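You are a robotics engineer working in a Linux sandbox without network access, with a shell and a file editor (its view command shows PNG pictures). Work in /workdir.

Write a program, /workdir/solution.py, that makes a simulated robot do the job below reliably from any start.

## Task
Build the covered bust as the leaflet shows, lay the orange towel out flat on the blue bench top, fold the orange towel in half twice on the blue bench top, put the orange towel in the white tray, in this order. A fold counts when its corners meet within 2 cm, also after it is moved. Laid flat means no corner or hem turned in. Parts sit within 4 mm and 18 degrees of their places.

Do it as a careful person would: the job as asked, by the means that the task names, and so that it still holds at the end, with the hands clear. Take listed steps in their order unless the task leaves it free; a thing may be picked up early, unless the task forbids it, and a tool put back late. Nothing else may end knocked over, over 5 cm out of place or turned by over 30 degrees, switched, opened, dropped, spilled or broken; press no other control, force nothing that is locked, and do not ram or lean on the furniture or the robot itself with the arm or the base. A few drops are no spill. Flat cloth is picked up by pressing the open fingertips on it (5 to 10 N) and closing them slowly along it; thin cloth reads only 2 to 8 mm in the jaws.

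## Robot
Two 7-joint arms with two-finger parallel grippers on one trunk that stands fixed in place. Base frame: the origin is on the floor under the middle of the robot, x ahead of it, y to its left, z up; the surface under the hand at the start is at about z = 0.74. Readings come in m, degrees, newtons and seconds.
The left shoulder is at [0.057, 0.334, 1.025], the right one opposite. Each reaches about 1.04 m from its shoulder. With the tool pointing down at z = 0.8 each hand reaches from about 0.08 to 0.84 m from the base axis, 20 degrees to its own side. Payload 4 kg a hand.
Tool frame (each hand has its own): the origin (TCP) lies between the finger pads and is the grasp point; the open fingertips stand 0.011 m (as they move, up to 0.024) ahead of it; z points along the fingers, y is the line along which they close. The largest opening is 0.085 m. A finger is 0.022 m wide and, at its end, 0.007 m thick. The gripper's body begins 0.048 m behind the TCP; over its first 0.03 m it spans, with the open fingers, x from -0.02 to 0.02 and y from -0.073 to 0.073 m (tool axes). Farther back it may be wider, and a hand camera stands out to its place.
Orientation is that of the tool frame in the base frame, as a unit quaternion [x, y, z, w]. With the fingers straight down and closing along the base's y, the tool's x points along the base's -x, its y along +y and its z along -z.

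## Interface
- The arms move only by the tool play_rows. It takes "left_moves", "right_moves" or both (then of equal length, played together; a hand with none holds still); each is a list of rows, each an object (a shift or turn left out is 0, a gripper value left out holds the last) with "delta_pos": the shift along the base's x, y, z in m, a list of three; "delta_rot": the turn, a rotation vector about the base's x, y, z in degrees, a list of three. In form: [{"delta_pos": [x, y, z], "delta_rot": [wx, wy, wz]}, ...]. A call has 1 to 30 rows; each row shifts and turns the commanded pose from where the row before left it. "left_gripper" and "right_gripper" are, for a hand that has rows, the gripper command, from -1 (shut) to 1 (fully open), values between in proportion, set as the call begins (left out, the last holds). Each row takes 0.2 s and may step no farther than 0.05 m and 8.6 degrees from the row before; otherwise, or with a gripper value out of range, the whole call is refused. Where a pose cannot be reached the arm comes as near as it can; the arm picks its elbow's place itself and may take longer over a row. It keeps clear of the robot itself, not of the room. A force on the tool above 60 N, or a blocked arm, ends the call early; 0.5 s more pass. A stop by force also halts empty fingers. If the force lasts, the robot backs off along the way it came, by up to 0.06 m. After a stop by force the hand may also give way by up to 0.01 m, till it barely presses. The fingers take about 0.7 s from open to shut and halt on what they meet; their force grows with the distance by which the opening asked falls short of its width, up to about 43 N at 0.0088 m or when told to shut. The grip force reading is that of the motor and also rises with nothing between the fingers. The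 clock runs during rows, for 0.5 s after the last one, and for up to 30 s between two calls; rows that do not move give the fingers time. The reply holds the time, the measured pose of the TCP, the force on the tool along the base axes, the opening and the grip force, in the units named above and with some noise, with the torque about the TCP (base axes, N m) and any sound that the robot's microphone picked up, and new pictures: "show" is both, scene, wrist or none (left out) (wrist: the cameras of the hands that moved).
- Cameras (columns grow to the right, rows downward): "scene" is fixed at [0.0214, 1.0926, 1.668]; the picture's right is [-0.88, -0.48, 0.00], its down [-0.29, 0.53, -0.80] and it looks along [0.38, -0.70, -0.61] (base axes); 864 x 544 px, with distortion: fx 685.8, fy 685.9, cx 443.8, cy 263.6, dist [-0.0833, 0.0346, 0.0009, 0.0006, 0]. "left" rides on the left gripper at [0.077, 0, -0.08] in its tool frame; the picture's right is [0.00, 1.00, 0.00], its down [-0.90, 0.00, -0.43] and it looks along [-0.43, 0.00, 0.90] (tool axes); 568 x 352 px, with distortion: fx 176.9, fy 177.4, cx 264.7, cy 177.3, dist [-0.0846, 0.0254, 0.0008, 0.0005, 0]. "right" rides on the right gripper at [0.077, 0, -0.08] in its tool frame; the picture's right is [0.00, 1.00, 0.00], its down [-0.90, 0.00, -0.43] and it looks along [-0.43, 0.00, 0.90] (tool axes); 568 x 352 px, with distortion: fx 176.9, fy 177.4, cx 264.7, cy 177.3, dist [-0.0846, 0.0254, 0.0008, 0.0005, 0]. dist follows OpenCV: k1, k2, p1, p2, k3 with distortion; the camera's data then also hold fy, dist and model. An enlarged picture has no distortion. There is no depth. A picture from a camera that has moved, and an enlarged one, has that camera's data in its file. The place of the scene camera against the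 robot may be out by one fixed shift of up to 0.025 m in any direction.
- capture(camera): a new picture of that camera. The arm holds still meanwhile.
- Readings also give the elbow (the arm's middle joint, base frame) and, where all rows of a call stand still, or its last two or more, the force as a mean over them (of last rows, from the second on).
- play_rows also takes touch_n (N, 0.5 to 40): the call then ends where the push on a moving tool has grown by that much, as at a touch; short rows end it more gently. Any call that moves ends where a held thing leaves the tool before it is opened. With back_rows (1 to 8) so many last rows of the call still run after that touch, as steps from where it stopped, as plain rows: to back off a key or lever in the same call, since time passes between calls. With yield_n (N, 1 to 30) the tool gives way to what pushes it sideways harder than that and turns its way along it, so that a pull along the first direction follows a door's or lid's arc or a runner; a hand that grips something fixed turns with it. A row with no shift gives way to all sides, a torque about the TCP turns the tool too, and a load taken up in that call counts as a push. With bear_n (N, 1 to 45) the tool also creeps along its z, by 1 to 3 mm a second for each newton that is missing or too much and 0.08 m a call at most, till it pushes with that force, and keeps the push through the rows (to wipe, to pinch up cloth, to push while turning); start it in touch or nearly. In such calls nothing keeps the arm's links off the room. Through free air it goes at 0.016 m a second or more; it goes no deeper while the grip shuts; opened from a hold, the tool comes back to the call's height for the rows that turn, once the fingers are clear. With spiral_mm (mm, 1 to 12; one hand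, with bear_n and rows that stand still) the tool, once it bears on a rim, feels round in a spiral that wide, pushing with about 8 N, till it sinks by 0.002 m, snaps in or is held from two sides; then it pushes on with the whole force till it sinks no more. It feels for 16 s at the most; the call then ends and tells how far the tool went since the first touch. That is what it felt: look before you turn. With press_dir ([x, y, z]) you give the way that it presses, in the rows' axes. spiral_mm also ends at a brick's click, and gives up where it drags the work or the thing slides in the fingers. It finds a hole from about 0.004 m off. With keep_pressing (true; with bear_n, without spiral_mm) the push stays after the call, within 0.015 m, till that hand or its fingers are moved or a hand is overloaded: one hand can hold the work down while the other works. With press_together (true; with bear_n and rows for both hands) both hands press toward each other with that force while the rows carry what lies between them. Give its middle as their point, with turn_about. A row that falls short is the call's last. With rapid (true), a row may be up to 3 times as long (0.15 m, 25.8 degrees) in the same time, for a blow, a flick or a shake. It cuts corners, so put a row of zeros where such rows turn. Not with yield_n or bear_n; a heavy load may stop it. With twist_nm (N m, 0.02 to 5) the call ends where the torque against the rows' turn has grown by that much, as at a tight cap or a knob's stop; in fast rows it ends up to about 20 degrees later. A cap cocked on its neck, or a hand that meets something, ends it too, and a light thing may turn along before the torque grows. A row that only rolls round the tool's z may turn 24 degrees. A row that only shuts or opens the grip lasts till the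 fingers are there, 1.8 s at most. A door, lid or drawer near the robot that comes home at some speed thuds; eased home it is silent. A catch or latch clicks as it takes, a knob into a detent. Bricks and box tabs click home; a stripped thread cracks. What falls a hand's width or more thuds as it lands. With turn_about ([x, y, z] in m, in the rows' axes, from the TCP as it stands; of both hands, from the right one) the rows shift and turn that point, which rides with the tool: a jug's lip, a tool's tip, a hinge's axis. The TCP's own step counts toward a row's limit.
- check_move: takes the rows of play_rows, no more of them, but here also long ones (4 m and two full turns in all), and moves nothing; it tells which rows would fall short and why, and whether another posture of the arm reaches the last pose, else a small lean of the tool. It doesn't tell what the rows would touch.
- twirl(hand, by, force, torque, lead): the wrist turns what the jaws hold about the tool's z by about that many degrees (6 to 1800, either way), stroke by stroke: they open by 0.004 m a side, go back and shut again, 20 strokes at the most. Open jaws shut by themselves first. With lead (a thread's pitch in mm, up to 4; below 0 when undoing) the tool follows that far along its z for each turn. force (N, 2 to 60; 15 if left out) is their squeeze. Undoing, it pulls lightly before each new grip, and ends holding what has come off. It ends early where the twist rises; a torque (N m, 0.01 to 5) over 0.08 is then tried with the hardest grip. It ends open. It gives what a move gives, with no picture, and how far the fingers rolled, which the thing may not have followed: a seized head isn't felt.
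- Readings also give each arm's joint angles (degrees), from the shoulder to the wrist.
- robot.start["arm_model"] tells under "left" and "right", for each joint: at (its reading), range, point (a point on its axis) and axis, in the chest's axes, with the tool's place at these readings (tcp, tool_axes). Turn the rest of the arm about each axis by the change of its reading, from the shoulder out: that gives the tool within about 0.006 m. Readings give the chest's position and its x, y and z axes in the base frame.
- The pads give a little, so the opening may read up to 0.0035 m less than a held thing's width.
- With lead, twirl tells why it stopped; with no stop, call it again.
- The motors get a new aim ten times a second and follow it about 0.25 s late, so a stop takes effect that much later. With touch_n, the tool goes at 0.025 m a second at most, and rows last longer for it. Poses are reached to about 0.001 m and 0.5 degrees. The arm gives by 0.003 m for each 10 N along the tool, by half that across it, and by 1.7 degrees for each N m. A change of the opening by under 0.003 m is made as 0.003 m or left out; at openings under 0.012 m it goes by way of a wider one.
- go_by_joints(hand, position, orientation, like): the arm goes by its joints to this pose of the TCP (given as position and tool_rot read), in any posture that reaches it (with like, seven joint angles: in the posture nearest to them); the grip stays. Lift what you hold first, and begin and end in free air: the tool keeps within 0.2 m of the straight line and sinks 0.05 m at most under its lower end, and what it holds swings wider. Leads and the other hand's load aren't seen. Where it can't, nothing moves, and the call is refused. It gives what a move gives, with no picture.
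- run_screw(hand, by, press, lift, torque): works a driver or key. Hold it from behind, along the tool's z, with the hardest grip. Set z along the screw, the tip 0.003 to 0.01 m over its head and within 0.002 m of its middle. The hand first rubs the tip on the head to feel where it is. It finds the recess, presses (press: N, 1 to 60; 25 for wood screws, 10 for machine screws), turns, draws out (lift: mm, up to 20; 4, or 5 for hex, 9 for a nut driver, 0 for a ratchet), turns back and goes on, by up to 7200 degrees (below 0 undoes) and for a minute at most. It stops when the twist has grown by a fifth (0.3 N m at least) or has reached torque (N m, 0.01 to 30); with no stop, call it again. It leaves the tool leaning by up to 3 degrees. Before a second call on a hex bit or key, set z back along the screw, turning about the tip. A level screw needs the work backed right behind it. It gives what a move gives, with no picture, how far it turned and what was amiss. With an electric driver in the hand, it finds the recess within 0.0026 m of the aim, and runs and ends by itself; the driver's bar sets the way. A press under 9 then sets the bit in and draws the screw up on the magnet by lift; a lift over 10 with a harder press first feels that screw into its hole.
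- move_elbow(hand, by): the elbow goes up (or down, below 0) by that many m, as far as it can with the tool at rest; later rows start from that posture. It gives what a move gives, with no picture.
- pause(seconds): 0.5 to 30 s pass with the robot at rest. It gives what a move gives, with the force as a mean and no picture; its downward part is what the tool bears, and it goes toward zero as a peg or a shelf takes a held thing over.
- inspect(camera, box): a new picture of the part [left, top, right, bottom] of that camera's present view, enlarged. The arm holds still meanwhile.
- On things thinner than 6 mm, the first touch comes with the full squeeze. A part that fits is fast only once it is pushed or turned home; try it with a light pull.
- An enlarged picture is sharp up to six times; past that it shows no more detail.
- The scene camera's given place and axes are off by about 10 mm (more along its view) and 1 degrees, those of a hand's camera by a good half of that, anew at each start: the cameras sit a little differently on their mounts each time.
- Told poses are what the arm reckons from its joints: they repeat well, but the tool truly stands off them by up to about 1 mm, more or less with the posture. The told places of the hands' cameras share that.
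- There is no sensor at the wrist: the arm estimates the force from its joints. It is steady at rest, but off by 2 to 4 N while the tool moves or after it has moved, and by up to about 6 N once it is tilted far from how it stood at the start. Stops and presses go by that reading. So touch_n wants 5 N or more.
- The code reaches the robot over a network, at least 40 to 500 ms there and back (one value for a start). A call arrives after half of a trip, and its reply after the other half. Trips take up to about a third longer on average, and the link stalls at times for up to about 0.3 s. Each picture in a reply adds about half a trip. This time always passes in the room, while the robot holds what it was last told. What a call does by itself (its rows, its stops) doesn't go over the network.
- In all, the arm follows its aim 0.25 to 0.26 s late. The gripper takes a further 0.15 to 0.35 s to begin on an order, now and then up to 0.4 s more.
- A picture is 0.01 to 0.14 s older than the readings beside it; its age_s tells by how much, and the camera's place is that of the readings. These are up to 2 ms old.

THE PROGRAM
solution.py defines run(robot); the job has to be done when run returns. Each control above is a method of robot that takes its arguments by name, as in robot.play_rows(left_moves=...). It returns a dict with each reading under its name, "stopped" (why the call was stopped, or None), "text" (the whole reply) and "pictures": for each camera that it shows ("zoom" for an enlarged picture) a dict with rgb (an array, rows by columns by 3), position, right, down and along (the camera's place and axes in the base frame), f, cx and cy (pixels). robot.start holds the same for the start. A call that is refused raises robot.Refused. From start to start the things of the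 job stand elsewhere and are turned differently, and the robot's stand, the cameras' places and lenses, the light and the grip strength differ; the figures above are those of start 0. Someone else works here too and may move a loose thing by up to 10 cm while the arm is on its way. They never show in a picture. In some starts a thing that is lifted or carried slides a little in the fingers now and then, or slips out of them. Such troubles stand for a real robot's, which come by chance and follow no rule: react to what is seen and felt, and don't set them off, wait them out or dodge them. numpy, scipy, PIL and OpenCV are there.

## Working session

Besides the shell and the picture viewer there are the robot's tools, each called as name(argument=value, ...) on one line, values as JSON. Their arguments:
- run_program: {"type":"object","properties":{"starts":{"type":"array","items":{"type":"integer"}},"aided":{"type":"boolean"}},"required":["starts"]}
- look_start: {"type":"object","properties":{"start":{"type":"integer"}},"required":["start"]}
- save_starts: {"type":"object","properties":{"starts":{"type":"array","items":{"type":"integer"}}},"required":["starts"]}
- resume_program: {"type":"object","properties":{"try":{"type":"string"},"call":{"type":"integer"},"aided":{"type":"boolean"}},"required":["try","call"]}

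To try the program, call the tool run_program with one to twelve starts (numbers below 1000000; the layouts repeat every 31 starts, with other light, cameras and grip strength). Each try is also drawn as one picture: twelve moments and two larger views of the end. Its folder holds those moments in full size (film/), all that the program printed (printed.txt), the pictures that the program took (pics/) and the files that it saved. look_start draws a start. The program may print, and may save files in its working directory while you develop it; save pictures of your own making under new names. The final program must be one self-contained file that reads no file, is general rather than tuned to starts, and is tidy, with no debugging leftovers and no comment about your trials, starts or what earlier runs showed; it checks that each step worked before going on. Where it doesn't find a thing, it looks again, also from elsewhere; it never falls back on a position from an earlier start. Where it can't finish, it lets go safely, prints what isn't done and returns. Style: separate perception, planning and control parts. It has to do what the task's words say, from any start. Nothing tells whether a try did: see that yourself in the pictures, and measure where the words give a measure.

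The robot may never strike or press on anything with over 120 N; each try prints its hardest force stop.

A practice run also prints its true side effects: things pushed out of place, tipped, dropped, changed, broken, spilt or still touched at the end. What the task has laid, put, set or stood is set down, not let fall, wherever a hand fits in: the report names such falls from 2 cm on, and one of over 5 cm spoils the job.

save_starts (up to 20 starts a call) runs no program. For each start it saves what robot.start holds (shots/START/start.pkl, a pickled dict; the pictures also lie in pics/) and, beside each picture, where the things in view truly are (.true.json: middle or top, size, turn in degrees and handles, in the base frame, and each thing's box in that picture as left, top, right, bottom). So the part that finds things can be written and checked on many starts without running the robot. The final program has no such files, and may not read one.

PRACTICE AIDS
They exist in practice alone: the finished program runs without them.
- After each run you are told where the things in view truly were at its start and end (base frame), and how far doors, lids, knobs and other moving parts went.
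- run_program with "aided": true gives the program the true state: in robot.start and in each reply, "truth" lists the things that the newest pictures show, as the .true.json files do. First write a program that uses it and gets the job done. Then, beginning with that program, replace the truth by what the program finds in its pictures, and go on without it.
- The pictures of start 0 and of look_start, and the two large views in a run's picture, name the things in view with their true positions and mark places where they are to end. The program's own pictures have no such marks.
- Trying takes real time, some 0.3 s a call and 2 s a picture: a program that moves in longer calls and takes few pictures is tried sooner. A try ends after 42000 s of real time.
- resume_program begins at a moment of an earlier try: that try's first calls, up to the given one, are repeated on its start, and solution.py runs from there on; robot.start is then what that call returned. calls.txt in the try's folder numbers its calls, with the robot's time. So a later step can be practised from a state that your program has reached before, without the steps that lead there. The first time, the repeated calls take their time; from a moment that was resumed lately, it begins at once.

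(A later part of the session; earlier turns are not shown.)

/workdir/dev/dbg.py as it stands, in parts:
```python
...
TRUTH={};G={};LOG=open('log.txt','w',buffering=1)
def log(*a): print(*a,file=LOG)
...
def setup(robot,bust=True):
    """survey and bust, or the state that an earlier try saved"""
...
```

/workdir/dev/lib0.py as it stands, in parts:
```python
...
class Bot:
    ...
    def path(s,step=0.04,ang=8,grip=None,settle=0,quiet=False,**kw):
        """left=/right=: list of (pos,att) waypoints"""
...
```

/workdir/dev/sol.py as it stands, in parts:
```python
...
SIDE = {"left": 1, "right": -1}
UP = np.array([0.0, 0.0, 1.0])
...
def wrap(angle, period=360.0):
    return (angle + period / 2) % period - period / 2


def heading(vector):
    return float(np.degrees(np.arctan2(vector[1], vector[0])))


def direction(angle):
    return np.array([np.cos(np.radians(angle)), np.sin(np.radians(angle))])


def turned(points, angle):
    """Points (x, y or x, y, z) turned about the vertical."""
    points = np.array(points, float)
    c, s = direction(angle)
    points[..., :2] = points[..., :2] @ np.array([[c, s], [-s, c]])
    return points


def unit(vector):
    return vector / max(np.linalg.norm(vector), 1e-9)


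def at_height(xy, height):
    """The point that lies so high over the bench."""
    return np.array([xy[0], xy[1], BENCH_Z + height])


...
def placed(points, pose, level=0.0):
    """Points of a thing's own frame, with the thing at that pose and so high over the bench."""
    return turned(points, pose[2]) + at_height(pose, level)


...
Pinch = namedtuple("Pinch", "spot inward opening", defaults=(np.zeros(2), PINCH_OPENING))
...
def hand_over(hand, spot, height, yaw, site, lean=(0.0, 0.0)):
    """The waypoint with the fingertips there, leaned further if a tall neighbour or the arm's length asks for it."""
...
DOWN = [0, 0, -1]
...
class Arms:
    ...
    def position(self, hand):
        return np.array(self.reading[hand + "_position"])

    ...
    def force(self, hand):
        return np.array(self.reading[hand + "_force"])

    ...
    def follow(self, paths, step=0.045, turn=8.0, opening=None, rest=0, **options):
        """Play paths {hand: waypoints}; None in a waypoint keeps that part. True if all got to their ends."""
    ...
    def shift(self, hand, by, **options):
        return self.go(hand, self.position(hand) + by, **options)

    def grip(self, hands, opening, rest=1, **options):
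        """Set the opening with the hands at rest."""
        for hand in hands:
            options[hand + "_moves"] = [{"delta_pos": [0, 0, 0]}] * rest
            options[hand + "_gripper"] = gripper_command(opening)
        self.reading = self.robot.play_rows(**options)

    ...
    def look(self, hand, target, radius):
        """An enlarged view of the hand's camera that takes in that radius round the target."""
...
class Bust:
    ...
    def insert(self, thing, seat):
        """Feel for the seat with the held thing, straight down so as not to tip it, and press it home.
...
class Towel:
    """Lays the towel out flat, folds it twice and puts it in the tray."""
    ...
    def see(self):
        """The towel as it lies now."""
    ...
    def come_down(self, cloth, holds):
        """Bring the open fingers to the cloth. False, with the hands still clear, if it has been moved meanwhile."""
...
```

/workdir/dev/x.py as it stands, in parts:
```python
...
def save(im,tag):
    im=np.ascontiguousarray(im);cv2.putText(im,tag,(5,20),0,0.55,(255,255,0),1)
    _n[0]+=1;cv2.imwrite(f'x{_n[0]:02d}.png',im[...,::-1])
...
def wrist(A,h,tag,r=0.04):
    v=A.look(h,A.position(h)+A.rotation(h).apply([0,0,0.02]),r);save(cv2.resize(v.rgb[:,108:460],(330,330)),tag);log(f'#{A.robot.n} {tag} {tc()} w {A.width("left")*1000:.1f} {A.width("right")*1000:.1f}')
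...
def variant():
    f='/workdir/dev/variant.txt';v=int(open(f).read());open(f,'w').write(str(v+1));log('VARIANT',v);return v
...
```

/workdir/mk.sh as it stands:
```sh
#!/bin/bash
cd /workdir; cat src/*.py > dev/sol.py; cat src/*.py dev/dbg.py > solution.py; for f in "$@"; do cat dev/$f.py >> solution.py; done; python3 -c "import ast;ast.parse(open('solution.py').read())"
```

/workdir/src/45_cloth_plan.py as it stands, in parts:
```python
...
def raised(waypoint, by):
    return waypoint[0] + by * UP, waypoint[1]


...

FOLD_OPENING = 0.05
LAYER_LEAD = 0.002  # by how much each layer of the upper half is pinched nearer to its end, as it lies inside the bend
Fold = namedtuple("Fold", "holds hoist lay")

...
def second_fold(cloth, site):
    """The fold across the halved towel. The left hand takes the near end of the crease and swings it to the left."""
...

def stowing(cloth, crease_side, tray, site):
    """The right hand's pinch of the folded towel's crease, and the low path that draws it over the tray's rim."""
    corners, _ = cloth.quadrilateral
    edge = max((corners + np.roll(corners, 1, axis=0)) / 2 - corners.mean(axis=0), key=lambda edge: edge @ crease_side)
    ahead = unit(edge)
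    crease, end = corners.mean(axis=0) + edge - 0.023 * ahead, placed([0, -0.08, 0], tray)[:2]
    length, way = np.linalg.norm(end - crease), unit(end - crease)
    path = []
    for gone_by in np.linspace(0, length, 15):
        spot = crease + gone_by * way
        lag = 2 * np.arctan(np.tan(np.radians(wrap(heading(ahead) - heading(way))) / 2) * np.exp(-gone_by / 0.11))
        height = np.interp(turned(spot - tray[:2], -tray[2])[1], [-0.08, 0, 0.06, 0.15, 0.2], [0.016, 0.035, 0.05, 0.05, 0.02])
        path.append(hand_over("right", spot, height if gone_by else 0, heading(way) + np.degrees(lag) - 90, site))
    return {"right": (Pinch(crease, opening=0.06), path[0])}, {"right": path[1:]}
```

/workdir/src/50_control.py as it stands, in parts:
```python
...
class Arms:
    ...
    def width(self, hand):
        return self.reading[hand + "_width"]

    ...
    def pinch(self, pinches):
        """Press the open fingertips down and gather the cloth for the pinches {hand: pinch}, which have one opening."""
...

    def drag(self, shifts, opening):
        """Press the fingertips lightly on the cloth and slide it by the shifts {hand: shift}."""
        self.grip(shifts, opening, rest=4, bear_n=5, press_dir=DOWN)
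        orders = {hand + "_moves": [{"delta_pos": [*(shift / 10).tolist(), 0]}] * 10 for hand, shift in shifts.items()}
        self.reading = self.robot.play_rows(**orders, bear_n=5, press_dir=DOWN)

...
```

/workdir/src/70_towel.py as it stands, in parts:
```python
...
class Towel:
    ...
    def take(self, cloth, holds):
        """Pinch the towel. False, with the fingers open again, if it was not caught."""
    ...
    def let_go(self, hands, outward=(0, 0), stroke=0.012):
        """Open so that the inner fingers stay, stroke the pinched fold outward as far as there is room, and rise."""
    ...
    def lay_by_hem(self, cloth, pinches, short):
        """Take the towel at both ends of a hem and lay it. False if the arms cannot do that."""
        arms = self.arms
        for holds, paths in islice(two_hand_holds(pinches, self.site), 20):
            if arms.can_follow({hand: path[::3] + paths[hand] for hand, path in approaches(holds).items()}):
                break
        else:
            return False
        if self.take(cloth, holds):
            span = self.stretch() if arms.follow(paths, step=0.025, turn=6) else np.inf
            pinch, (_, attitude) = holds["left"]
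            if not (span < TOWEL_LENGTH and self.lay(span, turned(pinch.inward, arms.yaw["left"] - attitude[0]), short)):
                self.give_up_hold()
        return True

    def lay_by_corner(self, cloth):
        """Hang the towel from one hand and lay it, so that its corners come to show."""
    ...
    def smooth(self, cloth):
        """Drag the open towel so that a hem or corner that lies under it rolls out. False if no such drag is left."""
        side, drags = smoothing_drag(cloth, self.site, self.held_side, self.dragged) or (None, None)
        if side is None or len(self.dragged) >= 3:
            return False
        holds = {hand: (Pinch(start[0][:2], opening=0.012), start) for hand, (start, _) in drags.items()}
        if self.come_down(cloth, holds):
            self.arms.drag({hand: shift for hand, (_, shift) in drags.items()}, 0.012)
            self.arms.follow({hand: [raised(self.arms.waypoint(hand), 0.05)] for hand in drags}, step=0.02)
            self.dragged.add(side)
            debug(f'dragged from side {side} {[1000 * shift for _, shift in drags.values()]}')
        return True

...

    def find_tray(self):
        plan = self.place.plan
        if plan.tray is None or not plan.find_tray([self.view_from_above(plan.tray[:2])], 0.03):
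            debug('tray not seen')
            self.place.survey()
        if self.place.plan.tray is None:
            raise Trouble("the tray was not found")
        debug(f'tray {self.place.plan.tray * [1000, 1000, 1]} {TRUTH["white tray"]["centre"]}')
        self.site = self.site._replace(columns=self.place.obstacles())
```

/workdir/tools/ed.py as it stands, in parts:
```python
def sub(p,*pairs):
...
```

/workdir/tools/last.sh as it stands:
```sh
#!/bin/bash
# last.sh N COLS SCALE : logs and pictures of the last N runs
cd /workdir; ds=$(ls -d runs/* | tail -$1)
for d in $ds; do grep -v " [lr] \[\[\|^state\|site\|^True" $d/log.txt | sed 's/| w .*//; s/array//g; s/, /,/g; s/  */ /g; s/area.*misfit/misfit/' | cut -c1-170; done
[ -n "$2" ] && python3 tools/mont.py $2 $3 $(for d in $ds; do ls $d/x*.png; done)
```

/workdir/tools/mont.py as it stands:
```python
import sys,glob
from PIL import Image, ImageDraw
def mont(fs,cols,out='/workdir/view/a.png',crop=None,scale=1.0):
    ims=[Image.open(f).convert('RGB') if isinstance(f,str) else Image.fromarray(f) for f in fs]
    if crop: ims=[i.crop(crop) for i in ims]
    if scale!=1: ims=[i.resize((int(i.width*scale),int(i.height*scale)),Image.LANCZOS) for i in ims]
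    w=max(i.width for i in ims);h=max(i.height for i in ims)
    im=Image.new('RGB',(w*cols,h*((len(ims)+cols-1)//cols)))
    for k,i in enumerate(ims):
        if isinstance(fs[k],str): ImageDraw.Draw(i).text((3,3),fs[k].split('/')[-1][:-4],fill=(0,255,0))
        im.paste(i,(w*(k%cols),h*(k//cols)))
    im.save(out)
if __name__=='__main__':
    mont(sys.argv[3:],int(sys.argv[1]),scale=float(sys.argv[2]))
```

View /workdir/view/a.png

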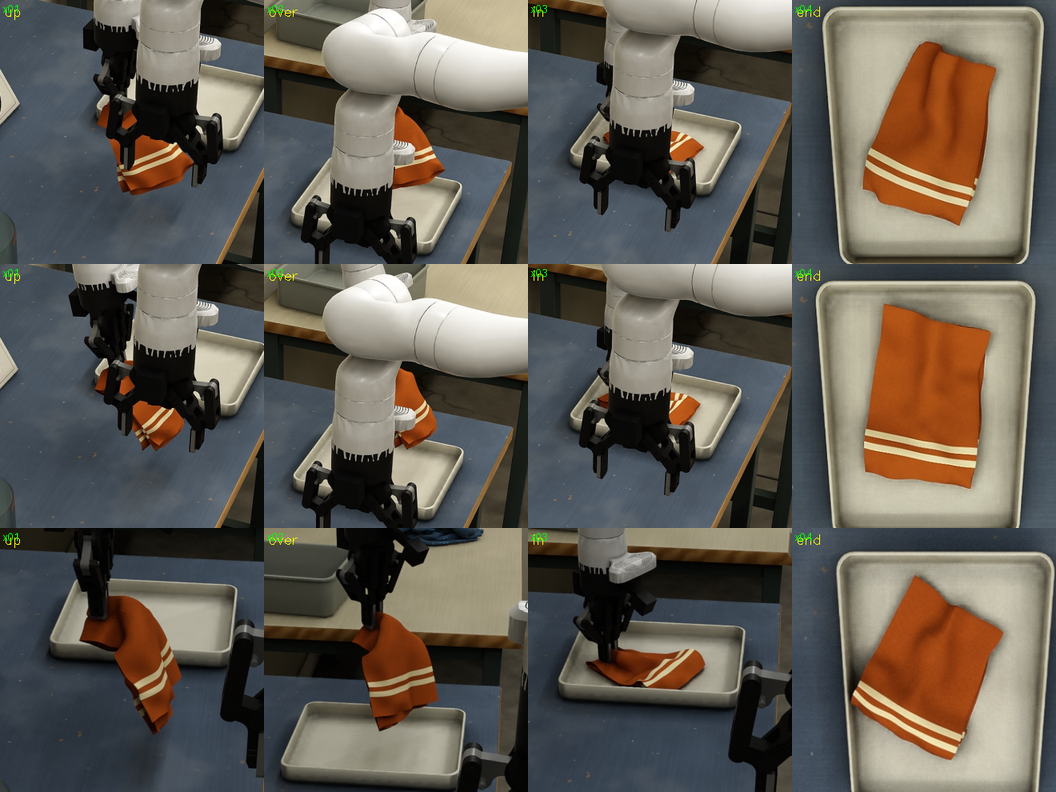

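```bash
cd /workdir
cat > dev/e14.py <<'E'
def packet():
    c=np.array(TRUTH['orange towel']['own_corners'])*1000;c=c[np.argsort(c[:,2])];return (c-np.r_[c[0,:2],740]).round().astype(int).tolist()
def stow3(T,c,inset,opening,force,H,E,spread):
    A=T.arms;h='right';site=T.site;tray=T.place.plan.tray;q,_=c.quadrilateral
    ahead=unit(q[2]+q[3]-q[0]-q[1]);spot=q[2:].mean(0)-inset*ahead
    end=tray[:2]+[0,-E]
    length,way=np.linalg.norm(end-spot),unit(end-spot);path=[]
    for g in np.linspace(0,length,15):
        p=spot+g*way;lag=2*np.arctan(np.tan(np.radians(wrap(heading(ahead)-heading(way)))/2)*np.exp(-g/0.09))
        z=np.interp(p[1]-tray[1],[-E,-0.02,0.04,0.15,0.22],[0.02,0.05,H,H,0.025])
        path.append(hand_over(h,p,z if g else 0,heading(way)+np.degrees(lag),site))
    holds={h:(Pinch(spot,opening=opening),path[0])}
    T.come_down(c,holds)
    A.grip([h],opening,rest=5,bear_n=force,press_dir=DOWN)
    for s in range(1,5): A.grip([h],opening*(1-s/4),rest=2,bear_n=force,press_dir=DOWN)
    for a,b in((1,7),(7,9),(9,11),(11,13),(13,15)):
        A.follow({h:path[a:b]},step=0.015);v=A.look(h,A.position(h)-0.03*UP,0.2);save(cv2.resize(v.rgb[:,108:460],(330,330)),'');log('at',1000*(A.position(h)[:2]-tray[:2]),'tray',1000*(TRUTH['white tray']['centre'][:2]-tray[:2]),A.force(h))
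    A.follow({h:[hand_over(h,end,0.009,A.yaw[h],site)]},step=0.008)
    if spread:
        A.grip([h],0,rest=3,bear_n=spread,press_dir=DOWN)
        for s in range(1,4): A.grip([h],opening*s/3,rest=2,bear_n=spread,press_dir=DOWN)
    else: A.grip([h],opening/2,rest=2);A.grip([h],opening,rest=2)
    A.shift(h,0.07*UP,step=0.015)
    T.near=tray[:2]
def endview(T):
    A=T.arms;T.see();log('PACKET',packet(),TRUTH['white tray']['centre']);save(cv2.resize(A.look('right' if T.near[1]<=0 else 'left',at_height(T.near,0),0.15).rgb[:,108:460],(330,330)),'end')
def run(robot):
    S,A,P=setup(robot);T=Towel(P);T.folds=2;v=variant();T.near=np.array([T.site.front+0.13,T.site.middle])
    c=T.see();log('PACKET',packet())
    stow3(T,c,*[(0.016,0.07,9,0.05,0.07,4),(0.016,0.07,9,0.085,0.07,4)][v%2])
    endview(T)
E
./mk.sh x e14; echo 0 > dev/variant.txt
```

```text
(no output)
```

resume_program(try="057_start13", call=483, aided=true)

```text
start 13: the program ran to its end; ended at 951 s after 34 calls; force stops 0; side effects: none; picture: runs/072_start13/film.png
truly, at the start (base frame, m): walnut plinth middle [0.518, 0.163, 0.761], turned 136.0 degrees; grey bust neck middle [0.668, 0.194, 0.772], turned -179.0 degrees; grey bust head middle [0.434, 0.306, 0.773], turned -57.0 degrees; clear dust cover middle [0.555, 0.578, 0.825], turned -49.0 degrees; orange towel middle [0.649, 0.035, 0.761], its own corners [[0.603, 0.076, 0.741], [0.726, 0.101, 0.754], [0.687, 0.04, 0.766], [0.551, -0.068, 0.741]], 28% lying open; blue bench top top [0.72, 0.05, 0.74], turned -90.0 degrees; white tray top [0.56, -0.32, 0.744], turned -90.0 degrees; bust stand middle [0.665, 0.34, 0.757], turned -90.0 degrees; white tray middle [0.56, -0.32, 0.755], turned -90.0 degrees
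truly, at the end (base frame, m): walnut plinth middle [0.665, 0.318, 0.781], turned 179.0 degrees; grey bust neck middle [0.665, 0.324, 0.814], turned -92.0 degrees; grey bust head middle [0.665, 0.35, 0.863], turned -92.0 degrees; clear dust cover middle [0.664, 0.338, 0.839], turned -50.0 degrees; orange towel middle [0.569, -0.329, 0.749], its own corners [[0.641, -0.253, 0.745], [0.637, -0.245, 0.748], [0.64, -0.247, 0.749], [0.633, -0.252, 0.759]], 25% lying open; blue bench top top [0.72, 0.05, 0.74], turned -90.0 degrees; white tray top [0.56, -0.32, 0.744], turned -90.0 degrees; white tray middle [0.56, -0.32, 0.755], turned -90.0 degrees; bust stand middle [0.665, 0.34, 0.757], turned -90.0 degrees
```

resume_program(try="057_start13", call=483, aided=true)

```text
start 13: the program ran to its end; ended at 952 s after 34 calls; force stops 0; side effects: none; picture: runs/073_start13/film.png
truly, at the start (base frame, m): walnut plinth middle [0.518, 0.163, 0.761], turned 136.0 degrees; grey bust neck middle [0.668, 0.194, 0.772], turned -179.0 degrees; grey bust head middle [0.434, 0.306, 0.773], turned -57.0 degrees; clear dust cover middle [0.555, 0.578, 0.825], turned -49.0 degrees; orange towel middle [0.649, 0.035, 0.761], its own corners [[0.603, 0.076, 0.741], [0.726, 0.101, 0.754], [0.687, 0.04, 0.766], [0.551, -0.068, 0.741]], 28% lying open; blue bench top top [0.72, 0.05, 0.74], turned -90.0 degrees; white tray top [0.56, -0.32, 0.744], turned -90.0 degrees; bust stand middle [0.665, 0.34, 0.757], turned -90.0 degrees; white tray middle [0.56, -0.32, 0.755], turned -90.0 degrees
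truly, at the end (base frame, m): walnut plinth middle [0.665, 0.318, 0.781], turned 179.0 degrees; grey bust neck middle [0.665, 0.324, 0.814], turned -92.0 degrees; grey bust head middle [0.665, 0.35, 0.863], turned -92.0 degrees; clear dust cover middle [0.664, 0.338, 0.839], turned -50.0 degrees; orange towel middle [0.566, -0.332, 0.751], its own corners [[0.605, -0.255, 0.745], [0.632, -0.243, 0.748], [0.636, -0.249, 0.748], [0.631, -0.258, 0.758]], 24% lying open; blue bench top top [0.72, 0.05, 0.74], turned -90.0 degrees; white tray top [0.56, -0.32, 0.744], turned -90.0 degrees; white tray middle [0.56, -0.32, 0.755], turned -90.0 degrees; bust stand middle [0.665, 0.34, 0.757], turned -90.0 degrees
```

resume_program(try="057_start15", call=215, aided=true)

```text
start 15: the program ran to its end; ended at 440 s after 35 calls; force stops 0; side effects: none; picture: runs/074_start15/film.png
truly, at the start (base frame, m): walnut plinth middle [0.523, 0.395, 0.761], turned 13.0 degrees; grey bust neck middle [0.5, 0.1, 0.772], turned 60.0 degrees; grey bust head middle [0.587, 0.105, 0.773], turned -51.0 degrees; clear dust cover middle [0.652, 0.386, 0.825], turned 167.0 degrees; orange towel middle [0.698, -0.164, 0.757], its own corners [[0.67, -0.119, 0.741], [0.8, -0.104, 0.753], [0.765, -0.185, 0.774], [0.596, -0.252, 0.741]], 32% lying open; blue bench top top [0.77, -0.1, 0.74], turned -90.0 degrees; white tray top [0.61, -0.47, 0.744], turned -90.0 degrees; bust stand middle [0.715, 0.19, 0.757], turned -90.0 degrees; white tray middle [0.61, -0.47, 0.755], turned -90.0 degrees
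truly, at the end (base frame, m): walnut plinth middle [0.716, 0.167, 0.781], turned -1.0 degrees; grey bust neck middle [0.716, 0.172, 0.814], turned -92.0 degrees; grey bust head middle [0.718, 0.198, 0.863], turned -94.0 degrees; clear dust cover middle [0.716, 0.188, 0.839], turned 166.0 degrees; orange towel middle [0.625, -0.468, 0.749], its own corners [[0.693, -0.388, 0.745], [0.689, -0.382, 0.745], [0.697, -0.383, 0.747], [0.697, -0.389, 0.753]], 25% lying open; blue bench top top [0.77, -0.1, 0.74], turned -90.0 degrees; white tray top [0.61, -0.47, 0.744], turned -90.0 degrees; white tray middle [0.61, -0.47, 0.755], turned -90.0 degrees
```

resume_program(try="057_start15", call=215, aided=true)

```text
start 15: the program ran to its end; ended at 440 s after 35 calls; force stops 0; side effects: none; picture: runs/075_start15/film.png
truly, at the start (base frame, m): walnut plinth middle [0.523, 0.395, 0.761], turned 13.0 degrees; grey bust neck middle [0.5, 0.1, 0.772], turned 60.0 degrees; grey bust head middle [0.587, 0.105, 0.773], turned -51.0 degrees; clear dust cover middle [0.652, 0.386, 0.825], turned 167.0 degrees; orange towel middle [0.698, -0.164, 0.757], its own corners [[0.67, -0.119, 0.741], [0.8, -0.104, 0.753], [0.765, -0.185, 0.774], [0.596, -0.252, 0.741]], 32% lying open; blue bench top top [0.77, -0.1, 0.74], turned -90.0 degrees; white tray top [0.61, -0.47, 0.744], turned -90.0 degrees; bust stand middle [0.715, 0.19, 0.757], turned -90.0 degrees; white tray middle [0.61, -0.47, 0.755], turned -90.0 degrees
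truly, at the end (base frame, m): walnut plinth middle [0.716, 0.167, 0.781], turned -1.0 degrees; grey bust neck middle [0.716, 0.172, 0.814], turned -92.0 degrees; grey bust head middle [0.718, 0.198, 0.863], turned -94.0 degrees; clear dust cover middle [0.716, 0.188, 0.839], turned 166.0 degrees; orange towel middle [0.626, -0.469, 0.75], its own corners [[0.663, -0.387, 0.745], [0.694, -0.385, 0.745], [0.703, -0.388, 0.746], [0.704, -0.395, 0.75]], 26% lying open; blue bench top top [0.77, -0.1, 0.74], turned -90.0 degrees; white tray top [0.61, -0.47, 0.744], turned -90.0 degrees; white tray middle [0.61, -0.47, 0.755], turned -90.0 degrees
```

```bash
cd /workdir; tools/last.sh 4 6 0.7 | grep -v "VIEW1"
```

```text
VARIANT 0
PACKET [[0,0,1],[-15,-8,3],[-14,-3,4],[-5,-8,15]]
at [ 17.2 167. ] tray [-0. 7.5] [ 0.1 -0.9 1.6]
at [ 14.5 108.9] tray [-0. 7.5] [-0.3 1.5 -0.6]
at [ 9. 48.9] tray [-0. 7.5] [-0.7 0.4 1.4]
at [ 5.3 -9.1] tray [-0. 7.5] [0.5 0. 0.7]
at [ -0.3 -70.7] tray [-0. 7.5] [-1.2 -0.2 1. ]
#33 t951 VIEW2 [[641,-253,5],[637,-245,8],[640,-247,9],[633,-252,19]] open 0.25 top 22 SPREAD 16 misfit 3 sides [136.6 184.9 127.3 186.6]
PACKET [[0,0,5],[-4,8,8],[-1,6,9],[-8,1,19]] [0.56,-0.32,0.755]
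VARIANT 1
PACKET [[0,0,1],[-15,-8,3],[-14,-3,4],[-5,-8,15]]
at [ 17.9 167.9] tray [-0. 7.5] [-1.2 2.4 0.8]
at [ 13.5 109.1] tray [-0. 7.5] [-2.2 0. 0.8]
at [ 9.3 49.7] tray [-0. 7.5] [-0.1 0.4 0.2]
at [ 4.7 -10.9] tray [-0. 7.5] [-1.3 2.4 1.7]
at [ 0.4 -69.5] tray [-0. 7.5] [-1.1 -0.8 2.5]
#33 t952 VIEW2 [[605,-255,5],[632,-243,8],[636,-249,8],[631,-258,18]] open 0.24 top 28 SPREAD 32 misfit 4 sides [134.3 184.5 118.5 188.5]
PACKET [[0,0,5],[27,12,8],[31,6,8],[26,-3,18]] [0.56,-0.32,0.755]
VARIANT 2
PACKET [[0,0,1],[-9,-11,1],[-10,-3,3],[-3,1,9]]
at [ 20.2 167.1] tray [-5. 5.] [1.8 0.9 0.1]
at [ 16.2 109.1] tray [-5. 5.] [0.3 2.5 1.1]
at [10.8 49.6] tray [-5. 5.] [0.9 1.8 0.1]
at [ 5.3 -9.9] tray [-5. 5.] [0.3 0.8 1.8]
at [ -0. -70.4] tray [-5. 5.] [-0.4 3.4 0.2]
#34 t439 VIEW2 [[693,-388,5],[689,-382,5],[697,-383,7],[697,-389,13]] open 0.25 top 24 SPREAD 13 misfit 5 sides [142.7 185.5 124.2 188. ]
PACKET [[0,0,5],[-4,6,5],[4,5,7],[4,-1,13]] [0.61,-0.47,0.755]
VARIANT 3
PACKET [[0,0,1],[-9,-11,1],[-10,-3,3],[-3,1,9]]
at [ 19.7 167.6] tray [-5. 5.] [ 2.6 1.7 -0.2]
at [ 16.1 108.6] tray [-5. 5.] [2. 0.9 0.6]
at [11.1 50. ] tray [-5. 5.] [ 2.8 -0.1 0.1]
at [ 4.8 -10.7] tray [-5. 5.] [0.5 0.5 1.1]
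at [ 1. -70.2] tray [-5. 5.] [0.6 1.7 2.2]
#34 t440 VIEW2 [[663,-387,5],[694,-385,5],[703,-388,6],[704,-395,10]] open 0.26 top 27 SPREAD 42 misfit 7 sides [143.8 188.1 124.4 182.7]
PACKET [[0,0,5],[31,2,5],[40,-1,6],[41,-8,10]] [0.61,-0.47,0.755]
```

View /workdir/view/a.png

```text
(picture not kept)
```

```bash
cd /workdir
python3 - <<'E'
import sys;sys.path.insert(0,'tools')
from ed import sub
sub('src/45_cloth_plan.py',(("def stowing(",None),'''def stowing(cloth, crease_side, tray, site):
    """The right hand's pinch of the folded towel, and the low path that draws it over the tray's rim.

    The fingers close along the crease, where the outer layer binds the others, so that none is drawn out.
    """
    corners, _ = cloth.quadrilateral
    edge = max((corners + np.roll(corners, 1, axis=0)) / 2 - corners.mean(axis=0), key=lambda edge: edge @ crease_side)
    ahead = unit(edge)
    crease, end = corners.mean(axis=0) + edge - 0.016 * ahead, placed([0, -0.068, 0], tray)[:2]
    length, way = np.linalg.norm(end - crease), unit(end - crease)
    path = []
    for gone_by in np.linspace(0, length, 15):
        spot = crease + gone_by * way
        lag = 2 * np.arctan(np.tan(np.radians(wrap(heading(ahead) - heading(way))) / 2) * np.exp(-gone_by / 0.09))
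        height = np.interp(turned(spot - tray[:2], -tray[2])[1], [-0.068, -0.02, 0.04, 0.15, 0.22], [0.02, 0.043, 0.048, 0.048, 0.022])
        path.append(hand_over("right", spot, height if gone_by else 0, heading(way) + np.degrees(lag), site))
    return {"right": (Pinch(crease, opening=STOW_OPENING), path[0])}, {"right": [*path[1:], raised(path[-1], -0.011)]}
'''),("FOLD_OPENING = 0.05\n","FOLD_OPENING = 0.05\nSTOW_OPENING = 0.07\n"))
sub('src/50_control.py',('''    def drag(self, shifts''','''    def unpinch(self, hands, opening):
        """Open the fingers with a light press, which spreads again what they had gathered."""
        for share in np.linspace(0, 1, 4):
            self.grip(hands, share * opening, rest=2 + (share == 0), bear_n=4, press_dir=DOWN)

    def drag(self, shifts'''))
sub('src/70_towel.py',(("        if self.come_down(cloth, holds):\n            for opening in (0.04","    def find_tray"),'''        if self.take(cloth, holds):
            arms.follow(path, step=0.015)
            self.crease_side = direction(arms.yaw["right"])
            self.near = arms.position("right")[:2] - 0.08 * self.crease_side
            arms.unpinch(holds, STOW_OPENING)
            arms.shift("right", 0.07 * UP, step=0.015)

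'''))
E
cat > dev/e15.py <<'E'
def packet():
    c=np.array(TRUTH['orange towel']['own_corners'])*1000;c=c[np.argsort(c[:,2])];return (c-np.r_[c[0,:2],740]).round().astype(int).tolist()
def endview(T):
    A=T.arms;T.see();log('PACKET',packet());save(cv2.resize(A.look('right' if T.near[1]<=0 else 'left',at_height(T.near,0),0.15).rgb[:,108:460],(330,330)),'end')
def run(robot):
    S,A,P=setup(robot);T=Towel(P);T.folds=1;v=variant();T.near=np.array([T.site.front+0.13,T.site.middle])
    c=T.see();op,mode=[(0.065,'seq'),(0.07,'sim'),(0.055,'lift')][v%3]
    f=second_fold(c,T.site);holds={h:(p._replace(opening=op),w) for h,(p,w) in f.holds.items()};pin={h:p for h,(p,w) in holds.items()}
    T.come_down(c,holds)
    if mode=='sim': A.pinch(pin)
    else:
        A.shift('left',0.03*UP,step=0.015)
        A.pinch({'right':pin['right']})
        if mode=='lift': A.shift('right',0.012*UP,step=0.006)
        wrist(A,'left','ridge',0.07)
        A.shift('left',-0.03*UP,step=0.01);A.pinch({'left':pin['left']})
    wrist(A,'left','pinched',0.07)
    log(A.follow(f.hoist,step=0.02,turn=6,rest=2),A.width('left'),A.width('right'));log(A.follow(f.lay,step=0.015));wrist(A,'right','laid',0.12)
    T.let_go(SIDE,(1,0));T.folds=2;T.near=np.array([T.site.front+0.13,T.site.middle]);endview(T)
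E
./mk.sh x e15; echo 0 > dev/variant.txt
```

```text
(no output)
```

resume_program(try="057_start17", call=300, aided=true)

```text
start 17: the program ran to its end; ended at 609 s after 32 calls; force stops 0; side effects: none; picture: runs/076_start17/film.png
truly, at the start (base frame, m): walnut plinth middle [0.442, 0.34, 0.761], turned 124.0 degrees; grey bust neck middle [0.585, 0.153, 0.772], turned 114.0 degrees; grey bust head middle [0.374, 0.125, 0.773], turned 159.0 degrees; clear dust cover middle [0.581, 0.453, 0.825], turned 15.0 degrees; orange towel middle [0.523, -0.063, 0.761], its own corners [[0.492, -0.03, 0.741], [0.595, 0.031, 0.756], [0.571, -0.064, 0.764], [0.447, -0.184, 0.741]], 28% lying open; blue bench top top [0.67, 0.0, 0.74], turned -90.0 degrees; white tray top [0.51, -0.37, 0.744], turned -90.0 degrees; bust stand middle [0.615, 0.29, 0.757], turned -90.0 degrees; white tray middle [0.51, -0.37, 0.755], turned -90.0 degrees; leaflet middle [0.794, -0.105, 0.873], turned -90.0 degrees
truly, at the end (base frame, m): walnut plinth middle [0.616, 0.268, 0.781], turned 89.0 degrees; grey bust neck middle [0.616, 0.273, 0.814], turned -92.0 degrees; grey bust head middle [0.616, 0.299, 0.863], turned -90.0 degrees; clear dust cover middle [0.617, 0.289, 0.839], turned 13.0 degrees; orange towel middle [0.476, -0.015, 0.744], its own corners [[0.403, 0.065, 0.741], [0.4, 0.057, 0.744], [0.394, 0.064, 0.747], [0.41, 0.072, 0.75]], 27% lying open; blue bench top top [0.67, 0.0, 0.74], turned -90.0 degrees; white tray top [0.51, -0.37, 0.744], turned -90.0 degrees; bust stand middle [0.615, 0.29, 0.757], turned -90.0 degrees
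```

resume_program(try="057_start17", call=300, aided=true)

```text
start 17: the program ran to its end; ended at 598 s after 24 calls; force stops 0; side effects: none; picture: runs/077_start17/film.png
truly, at the start (base frame, m): walnut plinth middle [0.442, 0.34, 0.761], turned 124.0 degrees; grey bust neck middle [0.585, 0.153, 0.772], turned 114.0 degrees; grey bust head middle [0.374, 0.125, 0.773], turned 159.0 degrees; clear dust cover middle [0.581, 0.453, 0.825], turned 15.0 degrees; orange towel middle [0.523, -0.063, 0.761], its own corners [[0.492, -0.03, 0.741], [0.595, 0.031, 0.756], [0.571, -0.064, 0.764], [0.447, -0.184, 0.741]], 28% lying open; blue bench top top [0.67, 0.0, 0.74], turned -90.0 degrees; white tray top [0.51, -0.37, 0.744], turned -90.0 degrees; bust stand middle [0.615, 0.29, 0.757], turned -90.0 degrees; white tray middle [0.51, -0.37, 0.755], turned -90.0 degrees; leaflet middle [0.794, -0.105, 0.873], turned -90.0 degrees
truly, at the end (base frame, m): walnut plinth middle [0.616, 0.268, 0.781], turned 89.0 degrees; grey bust neck middle [0.616, 0.273, 0.814], turned -92.0 degrees; grey bust head middle [0.616, 0.299, 0.863], turned -90.0 degrees; clear dust cover middle [0.617, 0.289, 0.839], turned 13.0 degrees; orange towel middle [0.459, -0.045, 0.747], its own corners [[0.382, 0.042, 0.744], [0.343, -0.033, 0.746], [0.34, -0.053, 0.746], [0.383, 0.027, 0.744]], 31% lying open; blue bench top top [0.67, 0.0, 0.74], turned -90.0 degrees; white tray top [0.51, -0.37, 0.744], turned -90.0 degrees; bust stand middle [0.615, 0.29, 0.757], turned -90.0 degrees
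```

resume_program(try="057_start17", call=300, aided=true)

```text
start 17: the program ran to its end; ended at 609 s after 33 calls; force stops 0; side effects: none; picture: runs/078_start17/film.png
truly, at the start (base frame, m): walnut plinth middle [0.442, 0.34, 0.761], turned 124.0 degrees; grey bust neck middle [0.585, 0.153, 0.772], turned 114.0 degrees; grey bust head middle [0.374, 0.125, 0.773], turned 159.0 degrees; clear dust cover middle [0.581, 0.453, 0.825], turned 15.0 degrees; orange towel middle [0.523, -0.063, 0.761], its own corners [[0.492, -0.03, 0.741], [0.595, 0.031, 0.756], [0.571, -0.064, 0.764], [0.447, -0.184, 0.741]], 28% lying open; blue bench top top [0.67, 0.0, 0.74], turned -90.0 degrees; white tray top [0.51, -0.37, 0.744], turned -90.0 degrees; bust stand middle [0.615, 0.29, 0.757], turned -90.0 degrees; white tray middle [0.51, -0.37, 0.755], turned -90.0 degrees; leaflet middle [0.794, -0.105, 0.873], turned -90.0 degrees
truly, at the end (base frame, m): walnut plinth middle [0.616, 0.268, 0.781], turned 89.0 degrees; grey bust neck middle [0.616, 0.273, 0.814], turned -92.0 degrees; grey bust head middle [0.616, 0.299, 0.863], turned -90.0 degrees; clear dust cover middle [0.617, 0.289, 0.839], turned 13.0 degrees; orange towel middle [0.478, -0.027, 0.744], its own corners [[0.391, 0.045, 0.741], [0.391, 0.037, 0.743], [0.388, 0.036, 0.748], [0.405, 0.047, 0.749]], 27% lying open; blue bench top top [0.67, 0.0, 0.74], turned -90.0 degrees; white tray top [0.51, -0.37, 0.744], turned -90.0 degrees; bust stand middle [0.615, 0.29, 0.757], turned -90.0 degrees
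```

```bash
cd /workdir; tools/last.sh 3 6 0.7
```

```text
VARIANT 0
#6 t555 VIEW1 [[369,160,2],[370,153,1],[376,-222,5],[368,-215,7]] open 0.52 top 13 PAIRS 11 misfit 4 sides [134.9 377.5 135.4 373.3]
#16 ridge [[387,152,2],[388,145,1],[388,-214,5],[381,-208,7]] open 0.48 top 22 w 65.3 4.4
#23 pinched [[355,120,2],[359,115,1],[356,-184,5],[348,-170,7]] open 0.43 top 35 w 4.8 4.4
#27 laid [[399,66,1],[396,58,4],[390,65,7],[407,72,9]] open 0.24 top 45 w 4.4 4.4
#31 t608 VIEW2 [[403,65,1],[400,57,4],[394,64,7],[410,72,10]] open 0.27 top 28 SPREAD 19 misfit 11 sides [192.5 144.3 187.6 132.2]
PACKET [[0,0,1],[-3,-8,4],[-9,-1,7],[7,7,10]]
VARIANT 1
#6 t555 VIEW1 [[369,160,2],[370,153,1],[376,-222,5],[368,-215,7]] open 0.52 top 13 PAIRS 11 misfit 4 sides [134.9 377.5 135.4 373.3]
#15 pinched [[366,128,2],[368,122,1],[387,-201,5],[378,-190,8]] open 0.43 top 30 w 8.3 3.6
#19 laid [[380,43,3],[341,-33,6],[339,-53,5],[381,27,4]] open 0.27 top 36 w 2.7 3.6
#23 t597 VIEW2 [[382,42,4],[343,-33,6],[340,-53,6],[383,27,4]] open 0.31 top 35 PAIRS 20 misfit 46 sides [179.9 190.6 229.1 127.8]
PACKET [[0,0,4],[1,-15,4],[-39,-75,6],[-42,-95,6]]
VARIANT 2
#6 t555 VIEW1 [[369,160,2],[370,153,1],[376,-222,5],[368,-215,7]] open 0.52 top 13 PAIRS 11 misfit 4 sides [134.9 377.5 135.4 373.3]
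#17 ridge [[396,151,2],[396,144,1],[397,-207,5],[390,-201,7]] open 0.47 top 30 w 55.3 4.1
#24 pinched [[360,125,1],[369,125,1],[382,-194,5],[369,-178,5]] open 0.43 top 32 w 6.8 4.1
#28 laid [[385,45,1],[385,36,3],[382,35,8],[400,46,9]] open 0.23 top 38 w 4.1 4.1
#32 t608 VIEW2 [[391,45,1],[391,37,3],[388,36,8],[405,47,9]] open 0.27 top 30 SPREAD 20 misfit 5 sides [186.2 138.4 185.3 134. ]
PACKET [[0,0,1],[0,-8,3],[-3,-9,8],[14,2,9]]
```

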